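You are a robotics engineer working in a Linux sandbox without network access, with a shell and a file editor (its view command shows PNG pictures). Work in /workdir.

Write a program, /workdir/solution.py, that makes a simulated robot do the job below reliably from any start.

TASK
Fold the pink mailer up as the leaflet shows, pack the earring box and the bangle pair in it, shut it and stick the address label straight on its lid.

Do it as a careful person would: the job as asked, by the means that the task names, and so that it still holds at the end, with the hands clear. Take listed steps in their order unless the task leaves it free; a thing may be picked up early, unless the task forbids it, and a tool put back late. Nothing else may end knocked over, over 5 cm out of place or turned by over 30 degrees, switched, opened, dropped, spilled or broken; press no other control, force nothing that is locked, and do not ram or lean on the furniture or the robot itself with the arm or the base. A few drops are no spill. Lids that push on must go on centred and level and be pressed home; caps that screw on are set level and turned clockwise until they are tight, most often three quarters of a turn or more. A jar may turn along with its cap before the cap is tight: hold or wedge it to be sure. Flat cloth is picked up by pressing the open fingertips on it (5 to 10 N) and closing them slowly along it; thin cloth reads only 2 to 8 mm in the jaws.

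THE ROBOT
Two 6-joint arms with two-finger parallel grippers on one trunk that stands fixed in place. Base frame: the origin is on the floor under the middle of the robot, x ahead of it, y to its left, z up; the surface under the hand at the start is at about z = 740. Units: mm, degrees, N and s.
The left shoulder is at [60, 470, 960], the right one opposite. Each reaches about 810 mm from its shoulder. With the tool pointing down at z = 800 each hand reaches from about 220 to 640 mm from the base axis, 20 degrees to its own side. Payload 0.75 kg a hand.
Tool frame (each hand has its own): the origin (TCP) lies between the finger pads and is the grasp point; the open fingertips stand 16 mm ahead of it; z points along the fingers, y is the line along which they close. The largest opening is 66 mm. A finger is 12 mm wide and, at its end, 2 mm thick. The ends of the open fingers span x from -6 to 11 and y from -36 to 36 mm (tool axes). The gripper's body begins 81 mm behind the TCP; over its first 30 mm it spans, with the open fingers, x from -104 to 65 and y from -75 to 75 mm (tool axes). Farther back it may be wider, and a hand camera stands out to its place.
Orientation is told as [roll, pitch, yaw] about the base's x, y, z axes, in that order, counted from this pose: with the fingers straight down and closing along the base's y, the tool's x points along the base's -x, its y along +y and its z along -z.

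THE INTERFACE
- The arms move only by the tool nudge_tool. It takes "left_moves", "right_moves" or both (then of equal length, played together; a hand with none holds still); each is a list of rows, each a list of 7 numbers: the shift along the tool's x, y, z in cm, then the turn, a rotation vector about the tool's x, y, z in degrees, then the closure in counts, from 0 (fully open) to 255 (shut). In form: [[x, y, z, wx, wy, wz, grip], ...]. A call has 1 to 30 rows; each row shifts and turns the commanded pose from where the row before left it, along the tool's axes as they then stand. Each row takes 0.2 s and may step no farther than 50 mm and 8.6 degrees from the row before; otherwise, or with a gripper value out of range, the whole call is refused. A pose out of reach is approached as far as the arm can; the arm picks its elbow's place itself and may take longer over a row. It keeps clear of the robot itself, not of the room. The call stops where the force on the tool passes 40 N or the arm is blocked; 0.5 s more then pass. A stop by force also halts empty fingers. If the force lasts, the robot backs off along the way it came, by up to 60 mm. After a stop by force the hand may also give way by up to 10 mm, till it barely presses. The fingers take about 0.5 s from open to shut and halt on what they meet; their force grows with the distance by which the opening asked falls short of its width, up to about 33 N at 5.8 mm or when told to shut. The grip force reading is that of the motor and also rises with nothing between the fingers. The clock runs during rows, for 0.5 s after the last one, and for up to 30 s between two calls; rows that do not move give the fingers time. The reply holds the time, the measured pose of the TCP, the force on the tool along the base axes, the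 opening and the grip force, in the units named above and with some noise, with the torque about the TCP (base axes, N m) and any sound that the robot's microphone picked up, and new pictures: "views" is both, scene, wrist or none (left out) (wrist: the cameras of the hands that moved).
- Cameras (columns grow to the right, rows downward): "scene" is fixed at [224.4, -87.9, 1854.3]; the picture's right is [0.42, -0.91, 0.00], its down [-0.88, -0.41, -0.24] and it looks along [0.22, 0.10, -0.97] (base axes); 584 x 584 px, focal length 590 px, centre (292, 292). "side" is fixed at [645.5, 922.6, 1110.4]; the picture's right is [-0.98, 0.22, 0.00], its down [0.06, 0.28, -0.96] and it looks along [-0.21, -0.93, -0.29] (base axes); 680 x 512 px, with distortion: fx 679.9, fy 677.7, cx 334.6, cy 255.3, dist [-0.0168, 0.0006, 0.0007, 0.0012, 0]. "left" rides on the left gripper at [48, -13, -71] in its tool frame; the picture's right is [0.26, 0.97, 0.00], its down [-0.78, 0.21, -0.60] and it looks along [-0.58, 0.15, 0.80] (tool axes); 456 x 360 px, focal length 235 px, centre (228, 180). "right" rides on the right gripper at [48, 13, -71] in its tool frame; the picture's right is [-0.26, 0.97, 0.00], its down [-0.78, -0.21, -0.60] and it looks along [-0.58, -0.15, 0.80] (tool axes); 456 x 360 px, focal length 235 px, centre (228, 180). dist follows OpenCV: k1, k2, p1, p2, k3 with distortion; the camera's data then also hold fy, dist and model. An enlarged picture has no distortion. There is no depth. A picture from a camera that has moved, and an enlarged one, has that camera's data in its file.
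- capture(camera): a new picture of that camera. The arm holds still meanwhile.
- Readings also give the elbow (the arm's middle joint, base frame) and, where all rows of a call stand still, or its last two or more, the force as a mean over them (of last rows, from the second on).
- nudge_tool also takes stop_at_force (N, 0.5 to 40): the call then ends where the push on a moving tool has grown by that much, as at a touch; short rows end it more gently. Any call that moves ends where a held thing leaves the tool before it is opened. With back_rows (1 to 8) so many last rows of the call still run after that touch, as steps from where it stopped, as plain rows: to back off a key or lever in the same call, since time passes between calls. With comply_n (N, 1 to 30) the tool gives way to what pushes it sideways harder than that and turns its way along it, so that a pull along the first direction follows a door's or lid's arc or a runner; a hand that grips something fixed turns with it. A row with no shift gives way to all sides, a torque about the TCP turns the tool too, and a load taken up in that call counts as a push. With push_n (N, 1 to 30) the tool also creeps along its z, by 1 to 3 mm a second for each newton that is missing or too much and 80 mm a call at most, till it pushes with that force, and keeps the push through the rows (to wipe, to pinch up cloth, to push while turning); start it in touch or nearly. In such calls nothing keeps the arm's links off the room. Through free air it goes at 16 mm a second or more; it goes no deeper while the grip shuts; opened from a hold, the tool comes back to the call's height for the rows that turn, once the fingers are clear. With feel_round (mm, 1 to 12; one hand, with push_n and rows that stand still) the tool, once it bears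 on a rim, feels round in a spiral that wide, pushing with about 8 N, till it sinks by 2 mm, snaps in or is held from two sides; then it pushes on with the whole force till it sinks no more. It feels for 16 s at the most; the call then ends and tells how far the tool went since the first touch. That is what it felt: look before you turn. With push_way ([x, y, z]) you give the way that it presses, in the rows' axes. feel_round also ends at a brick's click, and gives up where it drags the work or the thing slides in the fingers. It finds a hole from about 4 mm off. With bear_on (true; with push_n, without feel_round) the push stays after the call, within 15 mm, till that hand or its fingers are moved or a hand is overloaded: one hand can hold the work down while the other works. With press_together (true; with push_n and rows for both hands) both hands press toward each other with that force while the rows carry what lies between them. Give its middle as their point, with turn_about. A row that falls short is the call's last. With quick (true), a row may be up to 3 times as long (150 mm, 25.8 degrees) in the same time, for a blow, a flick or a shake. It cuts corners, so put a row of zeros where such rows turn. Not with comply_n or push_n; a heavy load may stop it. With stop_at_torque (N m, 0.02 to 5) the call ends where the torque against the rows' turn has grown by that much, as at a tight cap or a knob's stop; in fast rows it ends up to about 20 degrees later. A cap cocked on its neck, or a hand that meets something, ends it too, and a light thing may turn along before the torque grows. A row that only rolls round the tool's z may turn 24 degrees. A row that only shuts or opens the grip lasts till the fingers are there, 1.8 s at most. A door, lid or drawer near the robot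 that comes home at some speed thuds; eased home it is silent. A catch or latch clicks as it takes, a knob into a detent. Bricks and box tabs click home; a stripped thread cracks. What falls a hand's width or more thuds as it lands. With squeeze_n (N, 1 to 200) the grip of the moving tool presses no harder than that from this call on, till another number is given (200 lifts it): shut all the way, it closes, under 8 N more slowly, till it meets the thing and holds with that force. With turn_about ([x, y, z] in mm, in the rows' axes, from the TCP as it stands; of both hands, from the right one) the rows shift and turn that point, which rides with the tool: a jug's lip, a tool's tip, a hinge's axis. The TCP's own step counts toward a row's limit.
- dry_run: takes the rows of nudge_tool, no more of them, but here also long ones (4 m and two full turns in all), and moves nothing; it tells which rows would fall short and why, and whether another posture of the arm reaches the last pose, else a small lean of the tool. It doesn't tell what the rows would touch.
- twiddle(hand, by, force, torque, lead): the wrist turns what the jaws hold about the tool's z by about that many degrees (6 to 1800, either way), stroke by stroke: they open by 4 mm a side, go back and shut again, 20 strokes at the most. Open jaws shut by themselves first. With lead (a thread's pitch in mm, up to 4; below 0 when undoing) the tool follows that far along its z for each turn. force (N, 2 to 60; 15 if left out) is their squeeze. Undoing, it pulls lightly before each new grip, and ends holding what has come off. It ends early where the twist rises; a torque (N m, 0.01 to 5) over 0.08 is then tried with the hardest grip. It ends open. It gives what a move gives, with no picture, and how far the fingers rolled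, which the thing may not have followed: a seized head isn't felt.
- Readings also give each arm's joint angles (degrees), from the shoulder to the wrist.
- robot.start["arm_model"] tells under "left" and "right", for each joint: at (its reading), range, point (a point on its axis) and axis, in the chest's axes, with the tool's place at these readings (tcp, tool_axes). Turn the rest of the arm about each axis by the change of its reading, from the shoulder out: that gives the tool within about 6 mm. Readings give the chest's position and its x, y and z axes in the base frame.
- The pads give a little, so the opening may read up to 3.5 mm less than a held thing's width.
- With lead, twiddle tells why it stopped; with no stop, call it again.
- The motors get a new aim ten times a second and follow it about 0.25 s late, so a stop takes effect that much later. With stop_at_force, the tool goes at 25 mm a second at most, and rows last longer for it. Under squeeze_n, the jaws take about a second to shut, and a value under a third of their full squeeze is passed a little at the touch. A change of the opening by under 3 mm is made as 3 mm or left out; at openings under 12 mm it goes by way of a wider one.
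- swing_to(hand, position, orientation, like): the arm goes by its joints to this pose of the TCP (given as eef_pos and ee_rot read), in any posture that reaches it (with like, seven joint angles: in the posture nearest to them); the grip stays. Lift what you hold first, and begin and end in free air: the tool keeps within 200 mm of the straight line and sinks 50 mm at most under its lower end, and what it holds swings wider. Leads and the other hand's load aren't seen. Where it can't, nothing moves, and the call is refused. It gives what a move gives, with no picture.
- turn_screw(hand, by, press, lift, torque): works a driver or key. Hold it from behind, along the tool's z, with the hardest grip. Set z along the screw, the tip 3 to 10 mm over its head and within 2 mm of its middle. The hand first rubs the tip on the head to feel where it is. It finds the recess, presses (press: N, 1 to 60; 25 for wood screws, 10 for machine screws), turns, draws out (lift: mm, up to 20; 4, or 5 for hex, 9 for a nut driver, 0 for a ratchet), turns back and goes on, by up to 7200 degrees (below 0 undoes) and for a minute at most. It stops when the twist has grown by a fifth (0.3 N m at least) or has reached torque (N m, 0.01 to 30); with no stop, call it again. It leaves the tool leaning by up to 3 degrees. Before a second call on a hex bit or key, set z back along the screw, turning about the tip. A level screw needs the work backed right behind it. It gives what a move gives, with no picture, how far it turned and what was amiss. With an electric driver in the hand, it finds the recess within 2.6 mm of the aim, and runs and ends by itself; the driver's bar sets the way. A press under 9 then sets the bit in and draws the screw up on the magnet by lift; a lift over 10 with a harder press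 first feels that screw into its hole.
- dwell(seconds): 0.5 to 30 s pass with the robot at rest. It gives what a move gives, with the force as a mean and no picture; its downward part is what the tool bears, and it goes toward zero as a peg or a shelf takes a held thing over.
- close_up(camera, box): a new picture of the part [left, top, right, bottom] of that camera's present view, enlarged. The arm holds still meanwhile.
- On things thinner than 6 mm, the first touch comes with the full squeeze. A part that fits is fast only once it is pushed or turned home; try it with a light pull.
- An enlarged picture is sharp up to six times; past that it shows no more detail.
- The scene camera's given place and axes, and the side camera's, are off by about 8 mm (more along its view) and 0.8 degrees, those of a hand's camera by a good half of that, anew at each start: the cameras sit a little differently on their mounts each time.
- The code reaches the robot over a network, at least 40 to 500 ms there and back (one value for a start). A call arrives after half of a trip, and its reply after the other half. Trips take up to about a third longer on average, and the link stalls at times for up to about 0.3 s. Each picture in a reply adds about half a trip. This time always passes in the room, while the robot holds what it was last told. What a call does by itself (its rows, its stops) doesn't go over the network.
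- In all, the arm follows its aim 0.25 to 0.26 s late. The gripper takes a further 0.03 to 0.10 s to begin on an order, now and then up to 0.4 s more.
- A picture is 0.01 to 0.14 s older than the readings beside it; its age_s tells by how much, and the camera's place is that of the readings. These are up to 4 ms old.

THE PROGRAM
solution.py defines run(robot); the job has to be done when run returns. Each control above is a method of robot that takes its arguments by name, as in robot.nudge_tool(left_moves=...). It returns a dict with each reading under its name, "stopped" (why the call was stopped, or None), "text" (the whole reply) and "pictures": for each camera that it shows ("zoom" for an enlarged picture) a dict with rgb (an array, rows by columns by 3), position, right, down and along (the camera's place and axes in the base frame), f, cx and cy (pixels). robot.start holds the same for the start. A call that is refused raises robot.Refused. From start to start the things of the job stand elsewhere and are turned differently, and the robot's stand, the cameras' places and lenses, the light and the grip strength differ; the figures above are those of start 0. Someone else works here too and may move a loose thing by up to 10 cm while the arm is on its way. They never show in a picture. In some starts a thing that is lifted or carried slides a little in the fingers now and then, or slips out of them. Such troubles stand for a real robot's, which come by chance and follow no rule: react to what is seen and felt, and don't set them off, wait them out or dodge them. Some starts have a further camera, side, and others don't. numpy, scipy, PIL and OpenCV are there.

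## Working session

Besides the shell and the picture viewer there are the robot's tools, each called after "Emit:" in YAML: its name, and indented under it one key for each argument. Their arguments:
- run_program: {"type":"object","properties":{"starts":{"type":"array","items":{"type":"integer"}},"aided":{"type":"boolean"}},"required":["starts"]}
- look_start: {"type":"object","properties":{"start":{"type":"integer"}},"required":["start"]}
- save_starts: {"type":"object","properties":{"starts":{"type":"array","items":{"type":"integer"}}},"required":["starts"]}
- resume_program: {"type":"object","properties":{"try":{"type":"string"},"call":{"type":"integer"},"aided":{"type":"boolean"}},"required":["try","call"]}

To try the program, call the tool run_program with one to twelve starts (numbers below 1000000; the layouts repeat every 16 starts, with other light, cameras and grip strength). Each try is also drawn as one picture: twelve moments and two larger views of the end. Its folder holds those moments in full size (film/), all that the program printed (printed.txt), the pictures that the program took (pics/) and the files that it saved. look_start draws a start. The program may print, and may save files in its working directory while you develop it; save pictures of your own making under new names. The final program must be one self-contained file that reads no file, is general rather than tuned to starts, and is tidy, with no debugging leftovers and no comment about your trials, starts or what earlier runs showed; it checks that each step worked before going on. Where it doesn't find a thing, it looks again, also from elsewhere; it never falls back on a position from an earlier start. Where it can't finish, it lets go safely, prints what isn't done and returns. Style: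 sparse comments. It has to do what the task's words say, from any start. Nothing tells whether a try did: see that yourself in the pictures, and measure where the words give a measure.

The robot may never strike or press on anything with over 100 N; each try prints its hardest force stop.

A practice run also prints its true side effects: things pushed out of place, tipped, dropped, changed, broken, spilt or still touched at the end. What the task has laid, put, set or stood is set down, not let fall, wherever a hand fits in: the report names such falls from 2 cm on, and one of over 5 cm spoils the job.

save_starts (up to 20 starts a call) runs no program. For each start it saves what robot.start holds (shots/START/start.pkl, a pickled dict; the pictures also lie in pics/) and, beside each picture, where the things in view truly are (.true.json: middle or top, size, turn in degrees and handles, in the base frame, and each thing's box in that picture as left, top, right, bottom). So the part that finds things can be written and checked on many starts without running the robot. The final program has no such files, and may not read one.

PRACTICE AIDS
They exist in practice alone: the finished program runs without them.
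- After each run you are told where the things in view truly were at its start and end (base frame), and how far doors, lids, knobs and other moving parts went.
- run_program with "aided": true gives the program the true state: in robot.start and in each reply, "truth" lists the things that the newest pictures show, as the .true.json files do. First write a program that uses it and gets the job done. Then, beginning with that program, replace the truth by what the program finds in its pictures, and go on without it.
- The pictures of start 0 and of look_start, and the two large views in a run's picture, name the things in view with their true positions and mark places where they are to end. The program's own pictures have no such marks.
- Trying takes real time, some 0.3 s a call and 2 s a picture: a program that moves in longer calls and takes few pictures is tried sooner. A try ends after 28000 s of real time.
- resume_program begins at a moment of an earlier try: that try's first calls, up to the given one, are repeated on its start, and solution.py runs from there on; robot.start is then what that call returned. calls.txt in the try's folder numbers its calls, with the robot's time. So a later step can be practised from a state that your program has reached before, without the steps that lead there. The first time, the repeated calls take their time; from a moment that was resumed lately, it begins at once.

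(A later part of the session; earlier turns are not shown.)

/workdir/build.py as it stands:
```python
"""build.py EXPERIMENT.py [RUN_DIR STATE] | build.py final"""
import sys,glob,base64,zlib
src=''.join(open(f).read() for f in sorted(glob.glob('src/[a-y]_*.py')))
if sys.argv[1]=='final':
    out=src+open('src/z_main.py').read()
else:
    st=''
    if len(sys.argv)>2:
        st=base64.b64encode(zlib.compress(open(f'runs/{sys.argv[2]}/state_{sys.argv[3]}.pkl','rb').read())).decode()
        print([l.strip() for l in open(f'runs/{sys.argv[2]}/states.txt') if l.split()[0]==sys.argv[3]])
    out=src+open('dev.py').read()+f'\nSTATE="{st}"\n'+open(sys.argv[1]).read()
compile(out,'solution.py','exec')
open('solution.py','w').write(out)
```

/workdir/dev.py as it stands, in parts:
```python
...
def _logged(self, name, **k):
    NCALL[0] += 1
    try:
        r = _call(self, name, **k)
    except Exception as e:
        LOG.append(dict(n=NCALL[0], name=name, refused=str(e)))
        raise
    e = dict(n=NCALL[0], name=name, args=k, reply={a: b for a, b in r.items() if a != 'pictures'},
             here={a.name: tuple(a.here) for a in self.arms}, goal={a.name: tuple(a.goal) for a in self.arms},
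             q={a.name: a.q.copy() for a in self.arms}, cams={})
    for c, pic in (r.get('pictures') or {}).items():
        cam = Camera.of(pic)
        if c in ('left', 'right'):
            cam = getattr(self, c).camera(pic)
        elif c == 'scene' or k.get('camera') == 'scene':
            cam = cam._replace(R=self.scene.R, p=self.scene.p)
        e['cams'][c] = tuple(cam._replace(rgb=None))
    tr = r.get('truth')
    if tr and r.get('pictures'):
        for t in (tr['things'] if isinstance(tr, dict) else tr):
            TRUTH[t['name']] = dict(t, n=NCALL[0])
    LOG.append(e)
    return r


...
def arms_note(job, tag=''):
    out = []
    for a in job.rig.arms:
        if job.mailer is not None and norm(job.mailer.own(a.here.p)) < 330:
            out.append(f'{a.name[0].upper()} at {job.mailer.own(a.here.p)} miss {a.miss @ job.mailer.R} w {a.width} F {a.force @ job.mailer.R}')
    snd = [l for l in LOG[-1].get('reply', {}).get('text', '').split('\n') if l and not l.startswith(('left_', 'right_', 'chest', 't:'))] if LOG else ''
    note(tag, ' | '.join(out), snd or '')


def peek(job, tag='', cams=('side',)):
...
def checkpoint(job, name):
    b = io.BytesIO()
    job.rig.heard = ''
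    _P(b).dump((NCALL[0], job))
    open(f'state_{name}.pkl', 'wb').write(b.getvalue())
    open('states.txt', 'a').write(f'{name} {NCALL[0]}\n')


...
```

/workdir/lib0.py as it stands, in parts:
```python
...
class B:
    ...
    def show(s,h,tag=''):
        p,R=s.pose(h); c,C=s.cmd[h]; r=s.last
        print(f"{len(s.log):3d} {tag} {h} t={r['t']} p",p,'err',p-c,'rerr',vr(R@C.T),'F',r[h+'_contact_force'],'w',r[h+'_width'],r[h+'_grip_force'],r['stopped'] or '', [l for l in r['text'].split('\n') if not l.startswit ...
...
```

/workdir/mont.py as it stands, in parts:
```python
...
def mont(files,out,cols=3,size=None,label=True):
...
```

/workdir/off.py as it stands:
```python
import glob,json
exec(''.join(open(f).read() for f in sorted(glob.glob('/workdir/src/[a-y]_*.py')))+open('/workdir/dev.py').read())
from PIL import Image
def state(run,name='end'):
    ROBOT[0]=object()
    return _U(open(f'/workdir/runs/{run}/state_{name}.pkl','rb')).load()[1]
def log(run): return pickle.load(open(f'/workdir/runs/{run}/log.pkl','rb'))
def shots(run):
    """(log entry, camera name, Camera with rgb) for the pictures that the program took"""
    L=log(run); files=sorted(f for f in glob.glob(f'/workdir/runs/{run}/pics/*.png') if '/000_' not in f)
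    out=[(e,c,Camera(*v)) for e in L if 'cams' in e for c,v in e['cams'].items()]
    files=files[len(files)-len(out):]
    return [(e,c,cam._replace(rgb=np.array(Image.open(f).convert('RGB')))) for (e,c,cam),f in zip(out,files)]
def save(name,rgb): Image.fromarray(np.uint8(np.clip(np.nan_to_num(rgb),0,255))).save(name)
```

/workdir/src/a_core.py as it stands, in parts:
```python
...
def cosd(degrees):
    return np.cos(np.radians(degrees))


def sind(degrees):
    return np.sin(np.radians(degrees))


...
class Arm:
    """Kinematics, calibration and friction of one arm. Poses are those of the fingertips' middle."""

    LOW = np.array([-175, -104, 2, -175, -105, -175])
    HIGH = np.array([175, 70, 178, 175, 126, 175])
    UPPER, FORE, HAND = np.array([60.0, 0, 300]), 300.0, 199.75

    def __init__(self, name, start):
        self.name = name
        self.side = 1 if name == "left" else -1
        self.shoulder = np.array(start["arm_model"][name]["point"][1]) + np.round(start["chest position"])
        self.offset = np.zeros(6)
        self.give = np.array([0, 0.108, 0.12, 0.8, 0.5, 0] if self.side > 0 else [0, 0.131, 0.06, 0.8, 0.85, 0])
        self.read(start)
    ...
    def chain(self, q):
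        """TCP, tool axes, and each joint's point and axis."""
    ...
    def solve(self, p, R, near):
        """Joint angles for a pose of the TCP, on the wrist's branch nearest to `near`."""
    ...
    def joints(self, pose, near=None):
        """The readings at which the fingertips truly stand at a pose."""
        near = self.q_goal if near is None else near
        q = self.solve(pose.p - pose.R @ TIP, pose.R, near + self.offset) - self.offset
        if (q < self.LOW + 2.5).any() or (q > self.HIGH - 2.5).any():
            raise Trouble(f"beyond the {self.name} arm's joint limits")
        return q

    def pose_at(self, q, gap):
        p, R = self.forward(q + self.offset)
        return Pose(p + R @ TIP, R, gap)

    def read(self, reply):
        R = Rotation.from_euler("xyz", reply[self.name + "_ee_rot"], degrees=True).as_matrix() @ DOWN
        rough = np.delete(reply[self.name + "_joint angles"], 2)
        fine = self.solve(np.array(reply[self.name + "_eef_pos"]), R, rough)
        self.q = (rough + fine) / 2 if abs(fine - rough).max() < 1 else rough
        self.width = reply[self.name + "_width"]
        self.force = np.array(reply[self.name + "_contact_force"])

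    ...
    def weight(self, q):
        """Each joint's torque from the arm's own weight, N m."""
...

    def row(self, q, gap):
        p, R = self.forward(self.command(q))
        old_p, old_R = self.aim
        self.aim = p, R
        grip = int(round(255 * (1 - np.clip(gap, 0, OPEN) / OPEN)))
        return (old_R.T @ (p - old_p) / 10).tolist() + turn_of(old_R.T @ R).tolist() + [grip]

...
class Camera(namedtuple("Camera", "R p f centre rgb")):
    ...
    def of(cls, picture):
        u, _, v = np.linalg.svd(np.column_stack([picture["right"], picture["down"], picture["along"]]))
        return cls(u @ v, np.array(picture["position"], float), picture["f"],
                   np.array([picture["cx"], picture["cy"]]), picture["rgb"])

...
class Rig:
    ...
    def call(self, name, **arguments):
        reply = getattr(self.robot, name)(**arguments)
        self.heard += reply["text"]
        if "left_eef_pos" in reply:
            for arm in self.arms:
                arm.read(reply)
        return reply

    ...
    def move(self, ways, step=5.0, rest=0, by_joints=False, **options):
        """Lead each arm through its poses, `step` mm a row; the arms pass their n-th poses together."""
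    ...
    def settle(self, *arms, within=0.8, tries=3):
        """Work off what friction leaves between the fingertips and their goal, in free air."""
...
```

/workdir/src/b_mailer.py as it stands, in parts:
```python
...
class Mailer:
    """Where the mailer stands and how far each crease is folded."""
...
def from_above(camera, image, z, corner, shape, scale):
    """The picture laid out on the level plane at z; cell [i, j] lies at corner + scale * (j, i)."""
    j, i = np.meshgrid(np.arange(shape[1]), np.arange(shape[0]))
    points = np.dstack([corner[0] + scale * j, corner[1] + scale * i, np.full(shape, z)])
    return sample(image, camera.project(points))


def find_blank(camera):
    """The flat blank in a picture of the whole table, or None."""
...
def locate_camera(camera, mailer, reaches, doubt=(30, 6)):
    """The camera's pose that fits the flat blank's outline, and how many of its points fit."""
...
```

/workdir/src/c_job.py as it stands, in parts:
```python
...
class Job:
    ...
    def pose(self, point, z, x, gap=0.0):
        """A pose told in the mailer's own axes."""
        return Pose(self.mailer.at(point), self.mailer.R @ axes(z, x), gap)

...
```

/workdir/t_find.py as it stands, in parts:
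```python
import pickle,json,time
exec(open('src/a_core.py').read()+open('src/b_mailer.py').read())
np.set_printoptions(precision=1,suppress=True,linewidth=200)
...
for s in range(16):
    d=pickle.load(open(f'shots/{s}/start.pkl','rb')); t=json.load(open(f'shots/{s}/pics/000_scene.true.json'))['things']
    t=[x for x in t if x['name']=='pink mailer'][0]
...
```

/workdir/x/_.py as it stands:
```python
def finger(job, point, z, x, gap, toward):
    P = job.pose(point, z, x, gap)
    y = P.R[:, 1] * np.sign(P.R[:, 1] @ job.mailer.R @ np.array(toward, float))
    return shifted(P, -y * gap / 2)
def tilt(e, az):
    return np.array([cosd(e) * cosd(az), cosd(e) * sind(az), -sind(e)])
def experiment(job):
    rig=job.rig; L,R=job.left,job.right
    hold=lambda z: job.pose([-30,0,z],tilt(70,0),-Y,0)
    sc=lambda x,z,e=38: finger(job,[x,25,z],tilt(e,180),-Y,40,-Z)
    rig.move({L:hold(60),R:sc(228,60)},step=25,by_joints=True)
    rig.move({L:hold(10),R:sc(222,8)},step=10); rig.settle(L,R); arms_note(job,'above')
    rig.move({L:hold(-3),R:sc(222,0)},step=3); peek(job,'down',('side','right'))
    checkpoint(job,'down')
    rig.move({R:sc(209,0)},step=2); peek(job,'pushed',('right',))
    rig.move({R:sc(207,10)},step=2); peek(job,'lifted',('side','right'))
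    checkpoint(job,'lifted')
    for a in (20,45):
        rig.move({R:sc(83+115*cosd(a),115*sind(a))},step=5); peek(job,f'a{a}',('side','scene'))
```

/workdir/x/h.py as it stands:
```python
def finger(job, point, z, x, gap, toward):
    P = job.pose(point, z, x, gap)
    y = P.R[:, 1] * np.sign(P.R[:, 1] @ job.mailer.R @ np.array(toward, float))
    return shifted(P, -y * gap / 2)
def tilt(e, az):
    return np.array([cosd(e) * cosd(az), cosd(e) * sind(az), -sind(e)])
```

```bash
cd /workdir && cat > show.sh <<'E'
#!/bin/bash
# show.sh RUN [COLS SIZE PATTERN]
cut -c1-260 runs/$1/notes.txt | sed 's/\["right joints allow[^"]*"\]//; s/\["left joints allow[^"]*"\]//; s/np.float64//; s/array//'
python3 mont.py a.png ${2:-3} ${3:-500} $(ls runs/$1/pics/*.png | grep -v /000_ | grep -E "${4:-.}")
E
chmod +x show.sh; sed -i "s/if l and not l.startswith(('left_', 'right_', 'chest', 't:'))/if l and not l.startswith(('left_', 'right_', 'chest', 't:')) and 'joints allow' not in l/" dev.py; cat mont.py; ./show.sh 007_start3; cat runs/007_start3/calls.txt | sed -n '38,60p'
```

```text
import sys
from PIL import Image, ImageDraw
def mont(files,out,cols=3,size=None,label=True):
    ims=[Image.open(f).convert('RGB') for f in files]
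    if size: ims=[i.resize((int(i.width*size/max(i.size)),int(i.height*size/max(i.size))),Image.LANCZOS) for i in ims]
    w=max(i.width for i in ims);h=max(i.height for i in ims)
    rows=(len(ims)+cols-1)//cols
    W=Image.new('RGB',(w*min(cols,len(ims)),h*rows))
    for k,i in enumerate(ims):
        W.paste(i,(w*(k%cols),h*(k//cols)))
        if label:
            d=ImageDraw.Draw(W); t=files[k].split('/')[-1][:-4]
            d.rectangle([w*(k%cols),h*(k//cols),w*(k%cols)+6*len(t)+4,h*(k//cols)+12],fill=(0,0,0))
            d.text((w*(k%cols)+2,h*(k//cols)),t,fill=(255,255,0))
    W.save(out)
if __name__=='__main__':
    mont(sys.argv[4:],sys.argv[1],int(sys.argv[2]),int(sys.argv[3]) or None)
[44] above L at [-30.4   1.4  10.8] miss [-0.4  1.4  0.8] w 0.0 F [ 2.6  2.6 -1.3] | R at [209.   25.2  23.6] miss [-0.7  0.2 -0.2] w 39.9 F [ 1.1 -2.   0.5] 
[45] down L at [-27.9   3.9   3. ] miss [2.1 3.9 6. ] w 0.0 F [-2.1 -1.7  7.1] | R at [208.9  25.1  18.2] miss [-0.8  0.1  2.4] w 39.9 F [ 4.  -5.3  6.5] ["left joints allow a turn about the tool's z of: [200.0, -150.0]", "right joints allow a turn about the t
[47]    truth:  | mailer (([ 4.3, 10. ,  1. ]), (0.0), 0)
[48] pushed L at [-28.3   4.3   2.4] miss [1.7 4.3 5.4] w 0.0 F [-4.  -2.4  9.7] | R at [206.   29.   17.7] miss [9.3 4.  1.9] w 40.1 F [ 12.  -10.3  14.5] 
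[49]    truth:  | mailer (([ 4.3, 10. ,  1. ]), (0.0), 0)
[50] lifted L at [-28.6   4.8   3.1] miss [1.4 4.8 6.1] w 0.0 F [-4.9 -3.7 10.9] | R at [205.   31.1  23.8] miss [10.3  6.1 -2. ] w 40.3 F [ 4.6  2.6 -1.7] 
[52]    truth: Ri=2 Rt=2 | mailer (([ 4.2, 11. ,  1. ]), (0.0), 0)
[53] a20 L at [-29.3   5.8   3. ] miss [0.7 5.8 6. ] w 0.0 F [-2.5 -2.3  7.8] | R at [189.2  34.7  56.1] miss [10.5  9.7  1. ] w 40.3 F [6.9 0.1 1.3] 
[55]    truth: Ri=22 Rt=15 | mailer (([ 1.2, 11.9,  1. ]), (1.0), 0)
[56] a45 L at [-29.2   5.8   3. ] miss [0.8 5.8 6. ] w 0.0 F [-4.6 -4.1  9.9] | R at [151.8  23.9  97.5] miss [-0.2 -1.1  0.5] w 39.9 F [ 0.3 -0.9 -1.3] 
[58]    truth: Ri=10 Rt=-2 | mailer (([ 1.2, 11.9,  1. ]), (1.0), 0)
38 56.8 s nudge_tool
39 57.7 s close_up
40 61.6 s nudge_tool
41 63.5 s nudge_tool
42 64.6 s nudge_tool
43 65.6 s nudge_tool
44 66.7 s nudge_tool
45 68.3 s nudge_tool
46 68.5 s close_up
47 68.7 s capture
48 70.8 s nudge_tool
49 71.0 s capture
50 72.9 s nudge_tool
51 73.0 s close_up
52 73.2 s capture
53 75.4 s nudge_tool
54 75.5 s close_up
55 75.8 s close_up
56 78.5 s nudge_tool
57 78.6 s close_up
58 78.9 s close_up
```

View /workdir/a.png

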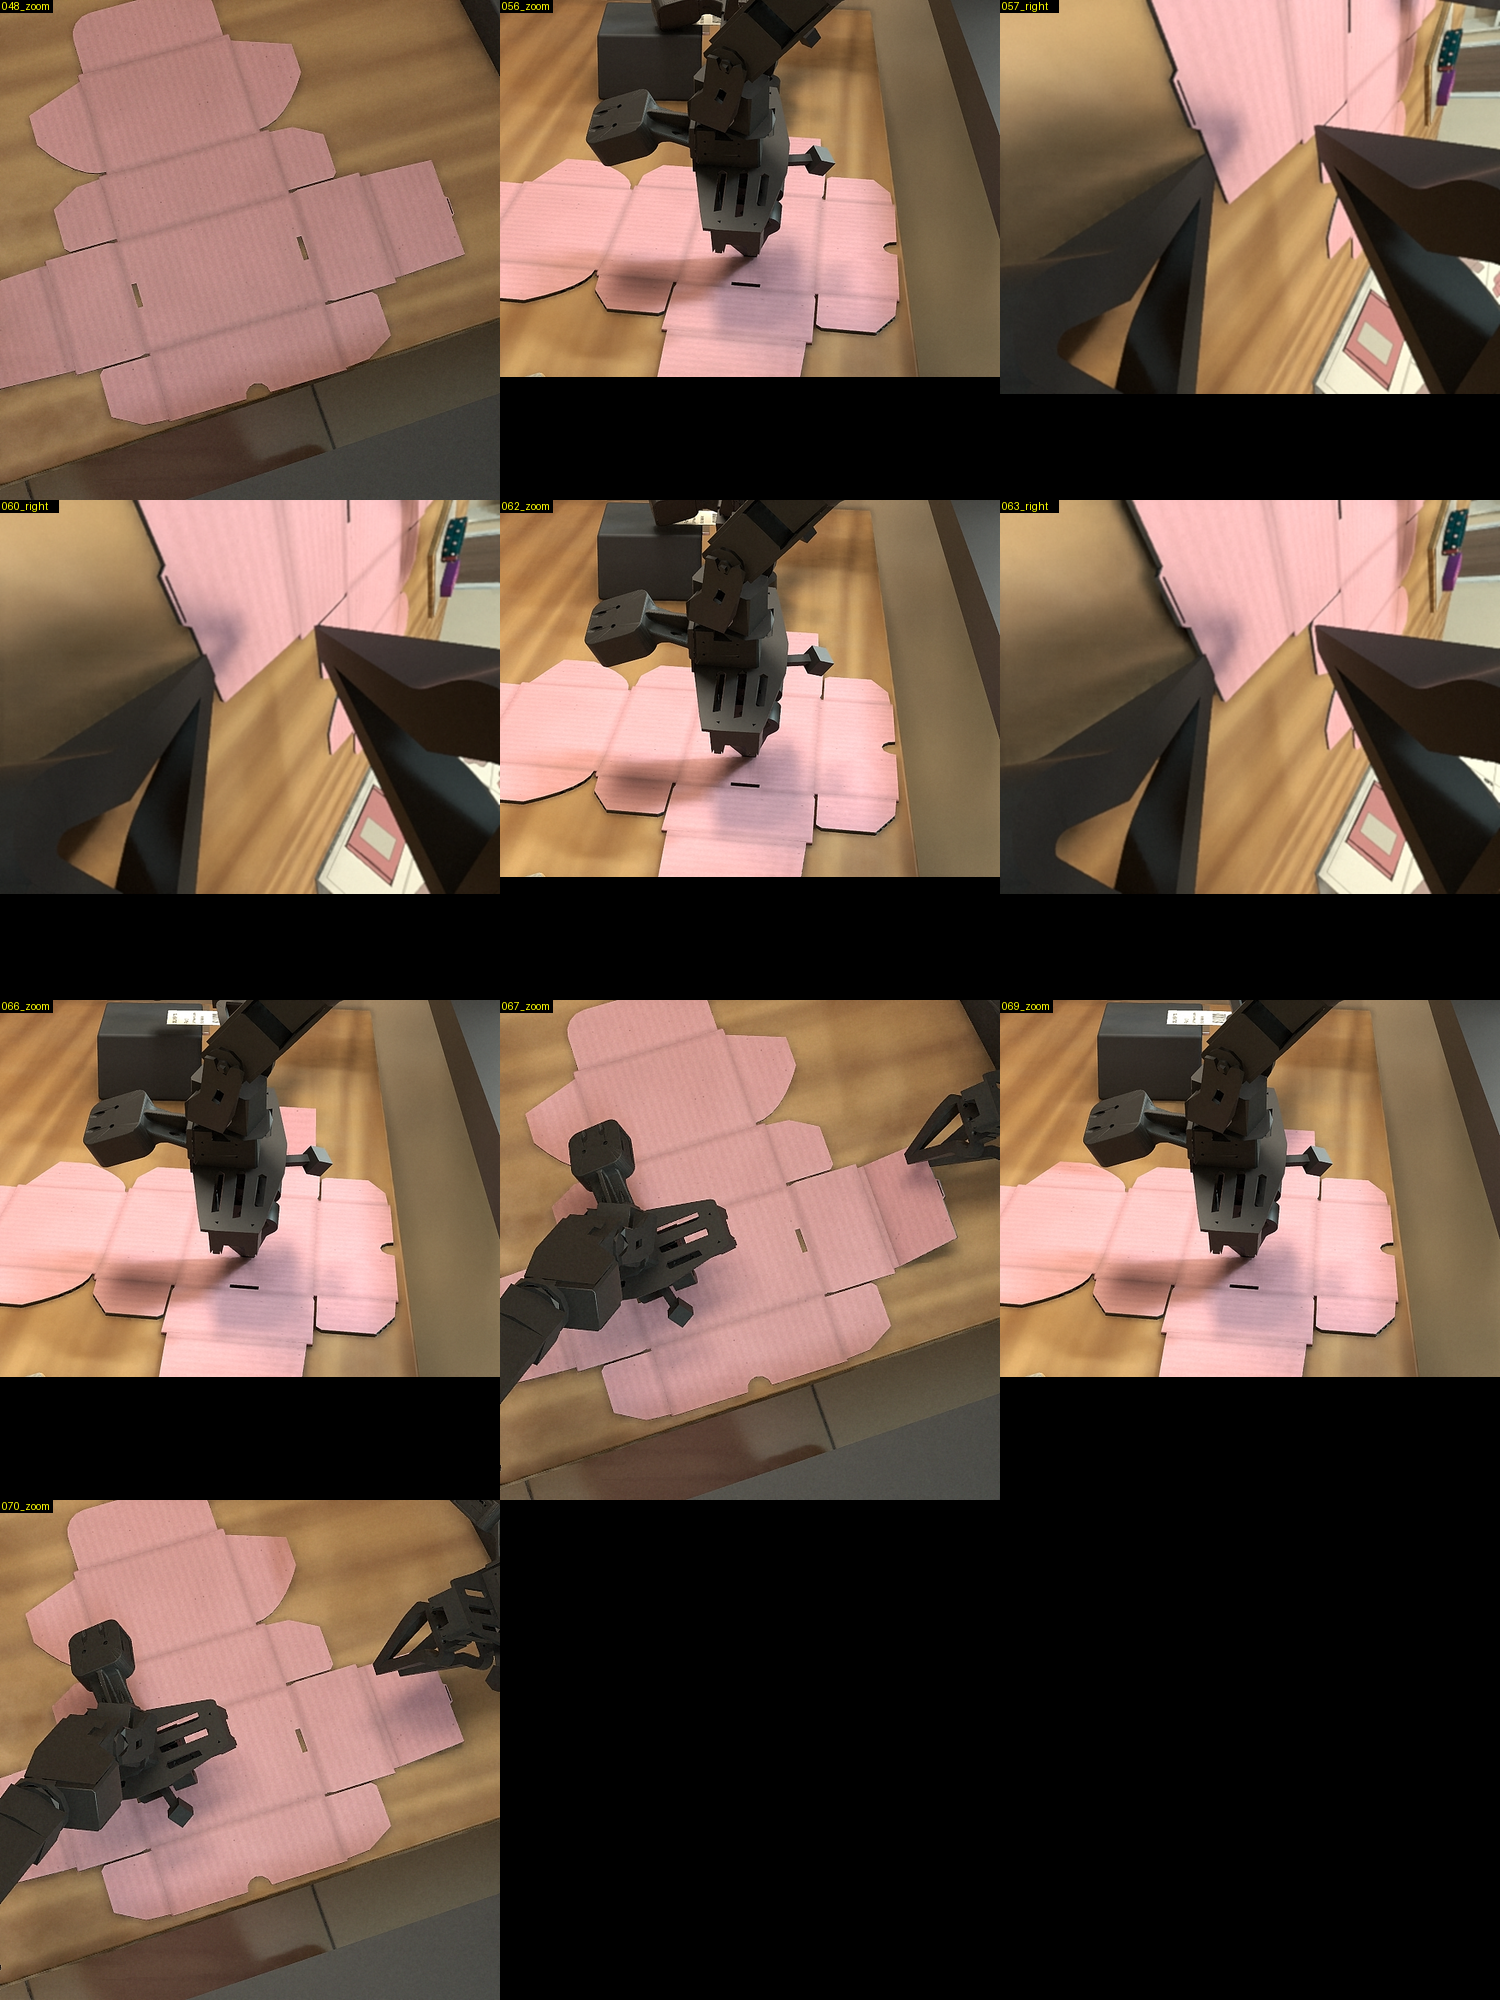

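```bash
cd /workdir && cat > t3.py <<'E'
exec(open('off.py').read())
np.set_printoptions(precision=3)
for s in (3,10,1,6):
  st=pickle.load(open(f'shots/{s}/start.pkl','rb')); L=pickle.load(open(f'runs/005_start{s}/log.pkl','rb'))
  for h in('left','right'):
    a=Arm(h,st); D=[];T=[];G=[]
    for e in L:
        r=e['reply']
        if e['name']!='nudge_tool' or 'out of reach' in r['text'] or r['stopped']: continue
        a.read(r)
        try: qc=a.solve(*e['cmd'][h],a.q)
        except Trouble: continue
        p,R,P,A=a.chain(a.q)
        F=np.array(r[h+'_contact_force']); M=np.array(r[h+'_ft_torque'])
        tau=np.array([A[j]@(np.cross((p-P[j])/1000,F)+M) for j in range(6)])
        if abs(qc-a.q).max()<2: D.append(qc-a.q);T.append(tau);G.append(a.weight(a.q))
    D,T,G=map(np.array,(D,T,G)); out=[]
    for j in range(6):
        X_=np.c_[T[:,j],G[:,j]*(j>0),np.ones(len(T))]; c=np.linalg.lstsq(X_,D[:,j],rcond=None)[0]
        out.append(f'{c[0]:.3f} g{c[1]:.3f} c{c[2]:.2f} r{(X_@c-D[:,j]).std():.2f} |t|{abs(T[:,j]).mean():.2f}')
    print(s,h,len(D),' | '.join(out))
E
python3 t3.py
```

```text
3 left 94 -0.136 g0.000 c0.01 r0.19 |t|0.14 | -0.679 g0.004 c-0.70 r0.39 |t|0.24 | -0.455 g-0.074 c-0.12 r0.20 |t|0.37 | -0.265 g-0.800 c-0.02 r0.18 |t|0.09 | -0.116 g-0.360 c-0.03 r0.17 |t|0.21 | -3.298 g-4.436 c0.13 r0.22 |t|0.02
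3 right 34 -0.010 g0.000 c0.13 r0.37 |t|0.22 | -0.367 g0.007 c-0.89 r0.55 |t|0.35 | -0.581 g0.300 c-1.48 r0.33 |t|0.70 | -0.563 g-0.428 c-0.00 r0.18 |t|0.10 | -0.032 g-1.142 c-0.02 r0.21 |t|0.42 | -5.819 g-2.009 c0.13 r0.27 |t|0.03
10 left 96 -0.028 g0.000 c-0.01 r0.18 |t|0.17 | -0.707 g-0.018 c-0.57 r0.37 |t|0.25 | -0.483 g-0.094 c-0.05 r0.25 |t|0.42 | -0.265 g-0.614 c0.04 r0.15 |t|0.09 | -0.070 g-0.512 c-0.04 r0.16 |t|0.24 | -3.855 g-2.576 c0.14 r0.21 |t|0.03
10 right 33 -0.272 g0.000 c0.12 r0.35 |t|0.21 | -0.423 g0.013 c-0.86 r0.43 |t|0.38 | -0.422 g0.142 c-0.87 r0.26 |t|0.86 | -0.529 g-0.626 c0.07 r0.19 |t|0.11 | -0.112 g-0.833 c0.04 r0.20 |t|0.49 | -4.754 g-2.114 c0.09 r0.28 |t|0.03
1 left 95 0.044 g0.000 c-0.00 r0.21 |t|0.17 | -0.632 g-0.047 c-0.29 r0.37 |t|0.26 | -0.452 g-0.279 c0.72 r0.19 |t|0.42 | -0.085 g-0.929 c0.05 r0.20 |t|0.09 | -0.094 g0.412 c0.01 r0.20 |t|0.23 | -2.356 g-2.568 c0.01 r0.21 |t|0.02
1 right 34 -0.108 g0.000 c0.12 r0.28 |t|0.21 | -0.541 g-0.016 c-0.71 r0.45 |t|0.34 | -0.377 g0.216 c-1.10 r0.36 |t|0.66 | -0.246 g-0.818 c0.05 r0.23 |t|0.08 | -0.151 g-0.976 c-0.05 r0.29 |t|0.41 | -6.363 g-2.392 c0.10 r0.29 |t|0.02
6 left 93 -0.343 g0.000 c-0.03 r0.21 |t|0.14 | -0.705 g-0.014 c-0.57 r0.32 |t|0.25 | -0.478 g-0.106 c-0.02 r0.22 |t|0.36 | -0.274 g-0.944 c0.03 r0.17 |t|0.09 | -0.125 g-0.423 c0.01 r0.15 |t|0.21 | -3.342 g-4.690 c0.12 r0.20 |t|0.03
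6 right 36 -0.392 g0.000 c0.11 r0.28 |t|0.18 | -0.588 g-0.012 c-0.74 r0.48 |t|0.41 | -0.441 g0.128 c-0.82 r0.31 |t|0.65 | -0.258 g-0.847 c-0.05 r0.25 |t|0.10 | -0.151 g-0.808 c-0.06 r0.23 |t|0.36 | -4.473 g-5.667 c0.29 r0.30 |t|0.03
```

```bash
cd /workdir && sed -i "s/q={a.name: a.q.copy() for a in self.arms}, cams={})/q={a.name: a.q.copy() for a in self.arms}, qc={a.name: a.solve(*a.aim, a.q) for a in self.arms}, cams={})/" dev.py && cat > x/e3.py <<'E'
def experiment(job):
    rig=job.rig; L,R=job.left,job.right
    for e in (90,50):
        P=lambda a,d: job.pose(np.array([-a.side*190,95,0])+d,tilt(e,90-90*a.side),-Y,0)
        rig.move({a:P(a,[0,0,60]) for a in (L,R)},step=25,by_joints=True)
        rig.move({a:P(a,[0,0,6]) for a in (L,R)},step=10); rig.settle(L,R)
        for d in ([0,0,0],[0,0,-5],[0,0,-10],[0,0,-16],[8,0,-16],[-8,0,-16],[0,0,-16],[0,8,-16],[0,-8,-16],[0,0,-16],[0,0,-8],[0,0,8]):
            rig.move({a:P(a,d) for a in (L,R)},step=4,rest=2); arms_note(job,str(d))
        rig.move({a:P(a,[0,0,60]) for a in (L,R)},step=25)
E
cat x/h.py x/e3.py > x/_.py; python3 build.py x/_.py 006_start3 survey
```

```text
['survey 39']
```

Emit:
resume_program:
  try: "006_start3"
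  call: 39

```text
start 3: the program ran to its end; ended at 91 s after 20 calls; force stops 1, the hardest at 57 N; side effects: none; picture: runs/008_start3/film.png
truly, at the start (base frame, mm): pink mailer middle [362.0, 34.0, 741.0], turned -92.0 degrees; earring box middle [585.0, 383.0, 760.0], turned -49.0 degrees; pink mailer inside top [366.0, 33.0, 743.0], turned -92.0 degrees; bangle pair middle [499.0, 322.0, 761.0], turned -55.0 degrees; address label middle [447.0, -332.0, 815.0], turned -85.0 degrees; pink mailer left inner wall middle [369.0, 217.0, 741.0], turned to -0.0 degrees (shut 90.0, open 0.0); pink mailer left wall top middle [368.0, 183.0, 741.0], turned to -0.0 degrees (shut 90.0, open 0.0); pink mailer left outer wall middle [366.0, 148.0, 741.0], turned to -0.0 degrees (shut 90.0, open 0.0); pink mailer left front ear middle [284.0, 139.0, 741.0], turned to -0.0 degrees (shut 90.0, open 0.0); pink mailer left back ear middle [447.0, 133.0, 741.0], turned to 0.0 degrees (shut 90.0, open 0.0); pink mailer left lid wing middle [530.0, 122.0, 741.0], turned to 0.0 degrees (shut 90.0, open 0.0); pink mailer front wall middle [279.0, 37.0, 741.0], turned to 0.0 degrees (shut 90.0, open 0.0); pink mailer right front ear middle [277.0, -66.0, 741.0], turned to -0.0 degrees (shut 90.0, open 0.0); pink mailer back wall middle [445.0, 30.0, 741.0], turned to -0.0 degrees (shut 90.0, open 0.0); order board middle [540.0, 351.0, 745.0], turned -55.0 degrees; pink mailer right outer wall middle [358.0, -81.0, 741.0], turned to -0.0 degrees (shut 90.0, open 0.0)
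truly, at the end (base frame, mm): pink mailer middle [362.0, 34.0, 741.0], turned -92.0 degrees; earring box middle [585.0, 383.0, 760.0], turned -49.0 degrees; pink mailer inside top [366.0, 33.0, 743.0], turned -92.0 degrees; bangle pair middle [499.0, 322.0, 761.0], turned -55.0 degrees; address label middle [447.0, -332.0, 815.0], turned -85.0 degrees; pink mailer left inner wall middle [369.0, 217.0, 741.0], turned to -0.0 degrees (shut 90.0, open 0.0); pink mailer left back ear middle [447.0, 133.0, 741.0], turned to 0.0 degrees (shut 90.0, open 0.0); pink mailer left wall top middle [368.0, 183.0, 741.0], turned to -0.0 degrees (shut 90.0, open 0.0); pink mailer right back ear middle [440.0, -72.0, 741.0], turned to 0.0 degrees (shut 90.0, open 0.0); pink mailer right inner wall middle [355.0, -150.0, 741.0], turned to -0.0 degrees (shut 90.0, open 0.0); pink mailer right wall top middle [356.0, -116.0, 741.0], turned to -0.0 degrees (shut 90.0, open 0.0); pink mailer left lid wing middle [530.0, 122.0, 741.0], turned to 0.0 degrees (shut 90.0, open 0.0); pink mailer left outer wall middle [366.0, 148.0, 741.0], turned to -0.0 degrees (shut 90.0, open 0.0); pink mailer right lid wing middle [523.0, -68.0, 741.0], turned to 0.0 degrees (shut 90.0, open 0.0); order board middle [540.0, 351.0, 745.0], turned -55.0 degrees; pink mailer right outer wall middle [358.0, -81.0, 741.0], turned to -0.0 degrees (shut 90.0, open 0.0)
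truly, parts that move: pink mailer left inner wall turns from 90 (shut) to 0 (open) degrees: -0 at the start, -0 to -0 on the way, -0 at the end; pink mailer left wall top turns from 90 (shut) to 0 (open) degrees: -0 at the start, -0 to -0 on the way, -0 at the end; pink mailer left outer wall turns from 90 (shut) to 0 (open) degrees: -0 at the start, -0 to -0 on the way, -0 at the end; pink mailer left front ear turns from 90 (shut) to 0 (open) degrees: -0 at the start, -0 to -0 on the way, -0 at the end; pink mailer left back ear turns from 90 (shut) to 0 (open) degrees: 0 at the start, 0 to 0 on the way, 0 at the end; pink mailer left lid wing turns from 90 (shut) to 0 (open) degrees: 0 at the start, 0 to 0 on the way, 0 at the end; pink mailer front wall turns from 90 (shut) to 0 (open) degrees: 0 at the start, 0 to 0 on the way, 0 at the end; pink mailer right front ear turns from 90 (shut) to 0 (open) degrees: -0 at the start, -0 to -0 on the way, -0 at the end
ttle(L,R)
    ~~~~~~~~^^^^^^^^^^^^^^^^^^^^^^^^^^^^^^^^^^^^^^^^^
  File "solution.py", line 292, in move
    self.play({arm: track[1:] + track[-1:] * rest for arm, track in tracks.items()}, **options)
    ~~~~~~~~~^^^^^^^^^^^^^^^^^^^^^^^^^^^^^^^^^^^^^^^^^^^^^^^^^^^^^^^^^^^^^^^^^^^^^^^^^^^^^^^^^^
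  File "solution.py", line 273, in play
    raise Trouble(f"the arm was stopped: {reply['stopped']}")
<run_path>.Trouble: the arm was stopped: stopped in row 5 (right hand): the force on the tool passed its limit at 57 N (the readings are from after the stop); the commanded pose is now the measured one
```

```bash
cd /workdir && head -16 runs/008_start3/notes.txt | cut -c1-220; cat > t4.py <<'E'
exec(open('off.py').read())
np.set_printoptions(precision=2)
job=state('008_start3'); L=log('008_start3')
for a in job.rig.arms:
    h=a.name;D=[];T=[]
    for e in L[2:]:
        if 'qc' not in e or e['reply']['stopped']: continue
        r=e['reply']; q=e['q'][h]; p,R,P,A=a.chain(q)
        F=np.array(r[h+'_contact_force']); M=np.array(r[h+'_ft_torque'])
        tau=np.array([A[j]@(np.cross((p-P[j])/1000,F)+M) for j in range(6)])
        d=e['qc'][h]-q+a.give*a.weight(q)
        print(h,e['n'],d,tau); D.append(d);T.append(tau)
    D,T=np.array(D),np.array(T)
    print([np.polyfit(T[:,j],D[:,j],1).round(3) for j in range(6)])
E
python3 t4.py
```

```text
[45] [0, 0, 0] L at [-189.3   97.1    0.8] miss [0.7 2.1 0.8] w 0.0 F [-0.9 -0.8  1.2] | R at [189.3  94.5   1.1] miss [-0.7 -0.5  1.1] w 0.0 F [ 1.9 -2.6  1. ] 
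[46] [0, 0, -5] L at [-189.4   97.    -0.3] miss [0.6 2.  4.7] w 0.0 F [-4.2 -6.6  9.9] | R at [188.9  94.6  -0.9] miss [-1.1 -0.4  4.1] w 0.0 F [ 3.9 -3.5  5.8] 
[47] [0, 0, -10] L at [-189.3   97.2   -0.5] miss [0.7 2.2 9.5] w 0.0 F [ -6.6 -11.4  19. ] | R at [188.9  94.9  -1.2] miss [-1.1 -0.1  8.8] w 0.0 F [ 6.2 -6.9 11.4] 
[48] [0, 0, -16] L at [-189.3   97.7   -0.8] miss [ 0.7  2.7 15.2] w 0.0 F [ -8.8 -16.4  27. ] | R at [188.7  95.2  -1.4] miss [-1.3  0.2 14.6] w 0.0 F [  9.1 -10.8  21. ] 
[49] [8, 0, -16] L at [-189.4   97.7   -0.8] miss [-7.4  2.7 15.2] w 0.0 F [-13.5 -18.2  28.7] | R at [189.1  95.1  -1.4] miss [-8.9  0.1 14.6] w 0.0 F [-2.1 -1.9  9.4] 
[50] [-8, 0, -16] L at [-189.4   97.7   -0.6] miss [ 8.6  2.7 15.4] w 0.0 F [ 0.9 -5.3 12.4] | R at [188.1  95.3  -1.2] miss [ 6.1  0.3 14.8] w 0.0 F [ 15.3 -16.3  25.4] 
[51] [0, 0, -16] L at [-189.3   97.6   -0.9] miss [ 0.7  2.6 15.1] w 0.0 F [ -8.4 -15.   25.6] | R at [187.8  95.9  -1.3] miss [-2.2  0.9 14.7] w 0.0 F [ 2.1 -3.4 12.1] 
[52] [0, 8, -16] L at [-189.6   97.9   -1.2] miss [ 0.4 -5.1 14.8] w 0.0 F [-10.7 -21.1  29.4] | R at [188.  96.  -2.] miss [-2. -7. 14.] w 0.0 F [ 12.2 -16.5  25.5] 
[53] [0, -8, -16] L at [-188.5   98.9   -0.3] miss [ 1.5 11.9 15.7] w 0.0 F [-0.7  1.6  9.3] | R at [187.2  96.2  -0.9] miss [-2.8  9.2 15.1] w 0.0 F [-0.7  5.9  6.9] 
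[54] [0, 0, -16] L at [-188.4   99.5   -0.7] miss [ 1.6  4.5 15.3] w 0.0 F [ -6.4 -12.   22.4] | R at [187.5  96.5  -1.6] miss [-2.5  1.5 14.4] w 0.0 F [ 6.7 -6.8 18.6] 
[55] [0, 0, -8] L at [-188.6   99.2   -0.2] miss [1.4 4.2 7.8] w 0.0 F [ 1.2 -0.9  3.5] | R at [187.7  95.8  -1. ] miss [-2.3  0.8  7. ] w 0.0 F [-0.4 -0.8  0. ] 
[56] [0, 0, 8] L at [-190.2   99.     9.8] miss [-0.2  4.   1.8] w 0.0 F [ 1.8  2.6 -1.4] | R at [189.2  94.8   8.9] miss [-0.8 -0.2  0.9] w 0.0 F [-1.8  1.9 -1.2] 
[59] Traceback (most recent call last):
  File "solution.py", line 694, in run
    experiment(job)
    ~~~~~~~~~~^^^^^
left 42 [-0.36 -0.85  0.25 -0.04 -0.01  0.17] [ 0.01  0.37 -0.85  0.01 -0.68 -0.02]
left 43 [ 0.27 -0.62 -0.89 -0.4   0.46  0.15] [-0.16  0.78  0.42  0.01  0.07  0.05]
left 44 [ 0.27 -0.58 -0.85 -0.39  0.42  0.14] [-0.03  1.11  0.46  0.01 -0.03  0.04]
left 45 [ 0.16  0.87 -0.78  0.01  0.72  0.17] [-0.16 -0.29  0.21 -0.06  0.27 -0.01]
left 46 [ 0.15  1.29 -0.69  0.04  0.09  0.15] [-0.16 -3.08  0.76 -0.05  1.56 -0.02]
left 47 [ 0.17  1.81 -0.55  0.   -0.66  0.19] [-0.03 -6.16  0.91  0.03  2.77 -0.  ]
left 48 [ 0.16  2.23  0.02  0.1  -2.1   0.13] [ 0.25 -8.78  1.25  0.16  3.98 -0.03]
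left 49 [ 0.86  2.53 -0.63  0.5  -2.01  0.4 ] [-1.21 -8.85  2.29 -0.45  4.74 -0.08]
left 50 [-1.07  0.89  0.63 -0.47 -0.82 -0.14] [ 1.62 -4.85 -1.08  0.59  0.99  0.01]
left 51 [ 0.16  2.16  0.13  0.06 -1.99  0.5 ] [ 0.2  -8.42  1.    0.05  3.69 -0.12]
left 52 [-0.79  2.46 -0.66 -0.11 -2.66 -0.27] [ 0.5  -9.04  2.49  0.18  4.96  0.06]
left 53 [ 0.7   0.72  1.1  -0.1  -0.35  0.65] [-0.58 -4.55 -2.51 -0.16 -0.18 -0.06]
left 54 [-0.3   2.24  0.01 -0.21 -1.31 -0.06] [ 0.22 -7.73  0.24  0.11  2.86 -0.02]
left 55 [-0.34 -0.23  0.48 -0.08 -0.7  -0.11] [ 0.71 -1.55 -0.67  0.29  0.13  0.01]
left 56 [-0.29 -0.87  0.43  0.2   0.08 -0.06] [ 0.17  0.03 -0.9   0.08 -0.65 -0.02]
left 57 [-0.02 -1.05  0.   -0.13 -0.1   0.25] [ 0.21  0.65  0.3   0.   -0.06 -0.02]
left 58 [-0.21 -0.63  0.31  0.37  0.16 -0.39] [ 0.07  0.36 -0.51  0.14 -0.37  0.01]
[array([-0.74,  0.04]), array([-0.32, -0.41]), array([-0.36, -0.02]), array([-0.61, -0.  ]), array([-0.47,  0.03]), array([-4.09,  0.06])]
right 42 [-0.17  0.82 -0.4  -0.09 -0.05  0.22] [-0.09 -0.16  0.7  -0.01  0.55  0.03]
right 43 [ 0.42 -0.66  0.25  0.04  0.25  0.15] [-0.18  0.16 -1.27 -0.03 -0.95 -0.02]
right 44 [ 0.35 -0.65 -0.56  0.49  0.15  0.15] [ 0.06  1.25  1.05 -0.02  0.31 -0.01]
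right 45 [ 0.34  0.86 -0.31  0.06 -0.25  0.17] [ 0.19  0.16  0.97  0.01  0.65 -0.05]
right 46 [ 0.33  1.22 -0.34 -0.   -0.46  0.18] [-0.42 -1.76  0.6  -0.12  1.1   0.06]
right 47 [ 0.34  1.74 -0.29  0.05 -1.03  0.19] [-0.13 -3.63  0.85 -0.04  2.01  0.01]
right 48 [ 0.33  2.45 -0.36  0.09 -1.58  0.16] [ 0.13 -7.36  0.38  0.09  3.04 -0.06]
right 49 [-0.85  0.74  0.87 -0.18 -0.87 -0.29] [ 1.43 -4.49 -2.11  0.54  0.17  0.01]
right 50 [ 0.96  2.64 -0.77  0.16 -2.11  0.2 ] [-0.49 -8.1   2.14 -0.23  4.56 -0.02]
right 51 [-0.22  0.83  0.66 -0.06 -1.58 -0.09] [ 0.31 -4.98 -1.23  0.16  1.04  0.01]
right 52 [-0.81  2.46 -0.6  -0.03 -2.27 -0.42] [ 0.7  -8.56  1.39  0.25  4.18  0.04]
right 53 [0.79 1.03 0.39 0.37 0.51 0.04] [-1.6  -4.42 -3.57 -0.47 -1.03 -0.05]
right 54 [-0.32  2.54 -0.61  0.24 -0.52 -0.46] [-0.4  -7.21 -0.87  0.    1.98  0.05]
right 55 [-0.2   0.09 -0.17 -0.17  0.04 -0.07] [0.36 0.05 0.11 0.14 0.05 0.05]
right 56 [-0.17 -0.6  -0.05 -0.14  0.34 -0.04] [ 0.04  0.06 -0.71  0.04 -0.56 -0.  ]
right 57 [-0.14 -0.37 -0.88  0.06  0.21 -0.07] [ 0.18  0.06 -0.28  0.04 -0.25 -0.05]
right 58 [-0.35 -0.65  0.54  1.04 -0.13 -1.41] [-0.25 -0.1  -1.03  0.24 -0.46  0.04]
[array([-0.58,  0.03]), array([-0.31, -0.05]), array([-0.27, -0.2 ]), array([-0.22,  0.12]), array([-0.47, -0.1 ]), array([-4.19, -0.07])]
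```

```bash
cd /workdir && cat > t5.py <<'E'
exec(open('off.py').read())
ims=[]
for s in range(16):
    d=pickle.load(open(f'shots/{s}/start.pkl','rb')); c=Camera.of(d['pictures']['scene'])
    t=[x for x in json.load(open(f'shots/{s}/pics/000_scene.true.json'))['things'] if x['name']=='pink mailer'][0]
    m=find_blank(c); c2,n=locate_camera(c,Mailer(*t['centre'][:2],t['yaw']),(16,12,8,5,3,2),(8,.8))
    im=from_above(c2,c2.rgb.astype(np.float32),741,(50,-620),(496,330),2.5)
    im=np.nan_to_num(im).transpose(1,0,2)[::-1,::-1].copy()
    for x in range(100,900,100): cv2.line(im,(0,int(329-(x-50)/2.5)),(496,int(329-(x-50)/2.5)),(0,255,255),1) if x in(200,400,600) else cv2.line(im,(0,int(329-(x-50)/2.5)),(10,int(329-(x-50)/2.5)),(0,255,255),1)
    cv2.line(im,(248,0),(248,330),(0,255,255),1)
    cv2.putText(im,str(s),(5,20),0,.7,(255,255,0),2); ims.append(cv2.resize(im,(400,266),interpolation=cv2.INTER_AREA))
    pl=from_above(c2,c2.rgb.astype(np.float32),833,(50,-100),(200,200),1.).mean(2); pr=np.nanmedian(pl,0)
    print(s,c2.p,'plate edge',50+np.argmax(np.nan_to_num(abs(pr[3:]-pr[:-3])/(pr[3:]+pr[:-3]))[20:140])+21.5)
save('a.png',np.vstack([np.hstack(ims[i:i+4]) for i in range(0,16,4)]))
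E
python3 t5.py 2>/dev/null
```

```text
0 [ 231.9  -79.9 1824.6] plate edge 181.5
1 [  35.1  -26.6 1787.9] plate edge 176.5
2 [  89.1   89.1 1812.2] plate edge 177.5
3 [  86.1  169.3 2081.6] plate edge 177.5
4 [ 538.7  154.9 1767.9] plate edge 136.5
5 [ -49.5  372.2 2080.7] plate edge 177.5
6 [ 164.9 -138.9 1795.7] plate edge 177.5
7 [  49.2 -154.7 1777.6] plate edge 176.5
8 [ 222.4  -26.4 1782.8] plate edge 177.5
9 [  28.8  103.5 1772.6] plate edge 178.5
10 [ 228.2  -62.6 1795. ] plate edge 180.5
11 [ 141.3  272.4 1782.9] plate edge 189.5
12 [   6.   -86.9 1722.8] plate edge 178.5
13 [-166.6  148.2 2102.1] plate edge 177.5
14 [ 111.   203.4 1745.1] plate edge 175.5
15 [  37.9 -399.7 2057.4] plate edge 183.5
```

View /workdir/a.png

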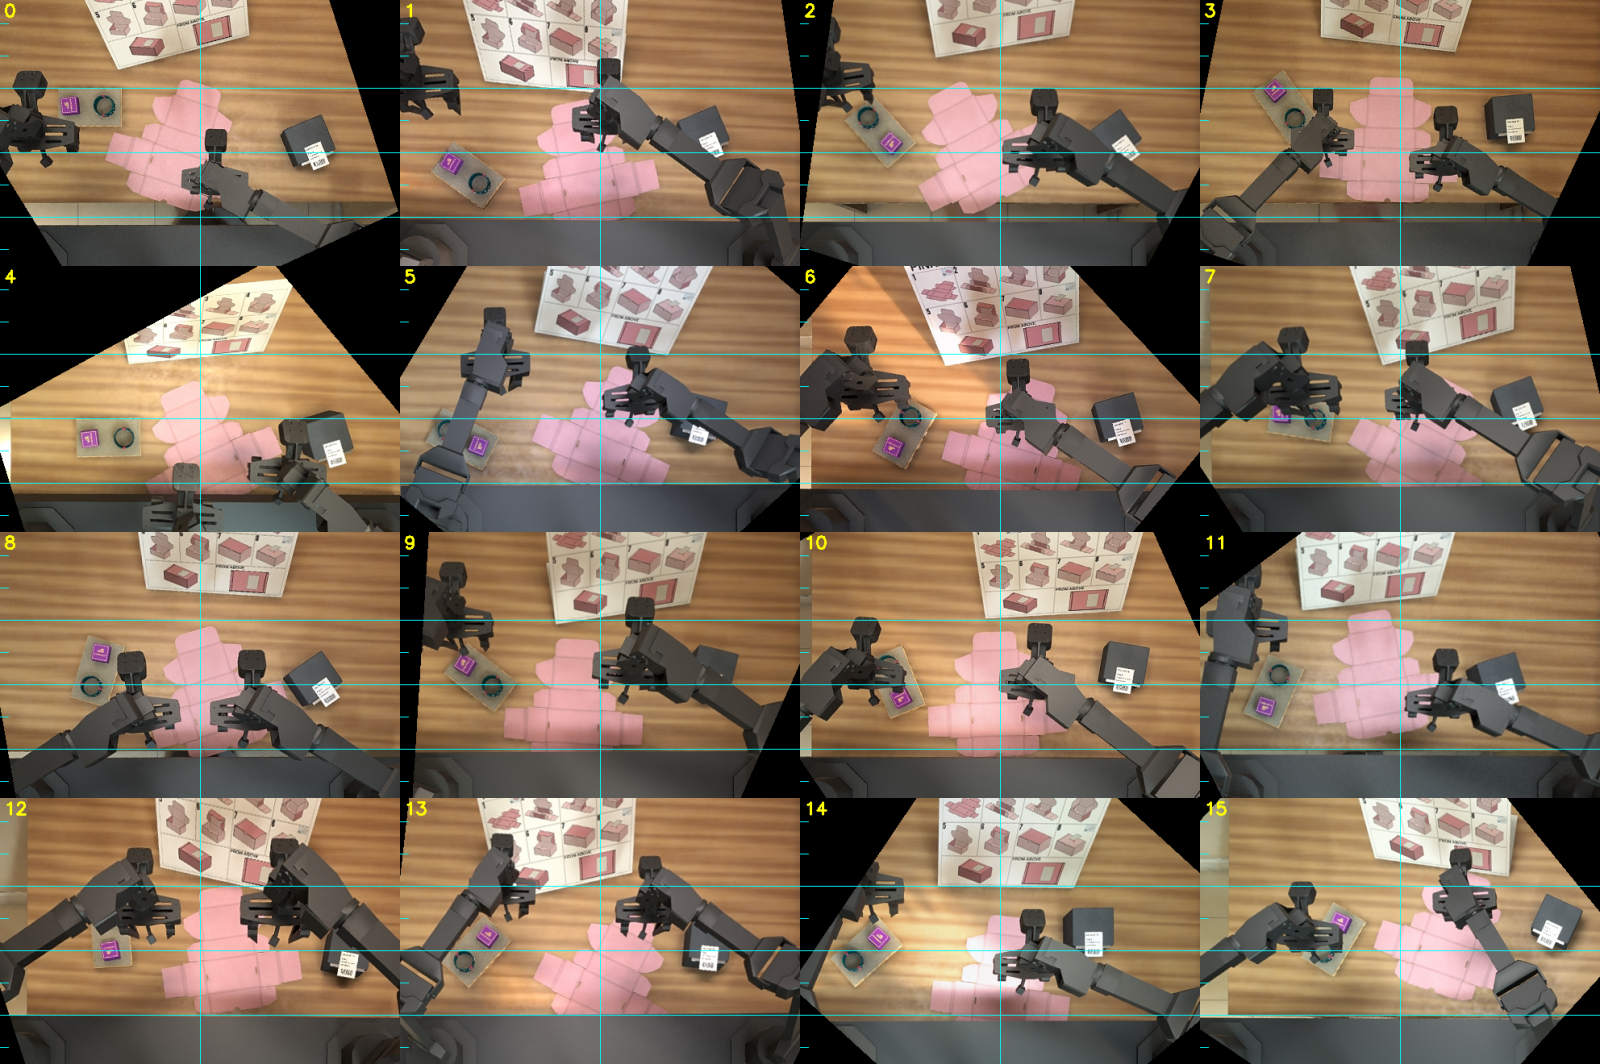

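```bash
cd /workdir && python3 - <<'E'
s=open('src/a_core.py').read()
s=s.replace('''    def row(self, q, gap):''','''    def pressing(self, pose, force):
        """The pose to aim at for the fingertips to stay at `pose` and push with this force."""
        q = self.joints(pose)
        *_, points, ways = self.chain(q + self.offset)
        torque = (ways * np.cross((pose.p - points) / 1000, force)).sum(1)
        return self.pose_at(q + self.SOFT * torque, pose.gap)

    def row(self, q, gap):''')
s=s.replace('''    UPPER, FORE, HAND =''','''    SOFT = np.array([0.65, 0.25, 0.27, 0.6, 0.5, 4.5])
    UPPER, FORE, HAND =''')
open('src/a_core.py','w').write(s)
E
cat > x/e4.py <<'E'
def experiment(job):
    rig=job.rig; L,R=job.left,job.right
    hold=lambda z: job.pose([-55,15,z],tilt(60,0),-Y,0)
    f=lambda y,z,e=80: finger(job,[45,y,z],tilt(e,90),-X,66,-Y)
    arc=lambda a,r: f(-51.5-r*cosd(a),r*sind(a)+0.5)
    rig.move({L:hold(60),R:f(-122,60)},step=25,by_joints=True)
    rig.move({L:hold(10),R:f(-120,6)},step=10); rig.settle(L,R); arms_note(job,'above')
    rig.move({L:[hold(3),L.pressing(hold(3),-10*Z)],R:f(-119,0.8)},step=2); arms_note(job,'down')
    checkpoint(job,'down')
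    pr=lambda a,F: R.pressing(arc(a,62.7),job.mailer.R@np.array([0,cosd(a),-sind(a)])*F)
    rig.move({R:pr(0,3)},step=2); peek(job,'pushed',('right',))
    rig.move({R:[pr(10,3),pr(20,3)]},step=3); peek(job,'20',('right',))
    rig.move({R:[pr(30,2),pr(40,1.5),pr(50,0)]},step=3); peek(job,'50',('right',))
    rig.move({R:f(-110,40)},step=3); peek(job,'rel',('right',))
    checkpoint(job,'half')
    for y in (-70,-53,-40,-28):
        rig.move({R:f(y,42)},step=5); peek(job,f'y{y}',('right',))
        rig.move({R:f(y-28,42)},step=5); peek(job,'rel',('right',))
    rig.call('dwell',seconds=20); peek(job,'later',('right','scene'))
E
cat x/h.py x/e4.py > x/_.py; python3 build.py x/_.py 006_start3 survey
```

```text
['survey 39']
```

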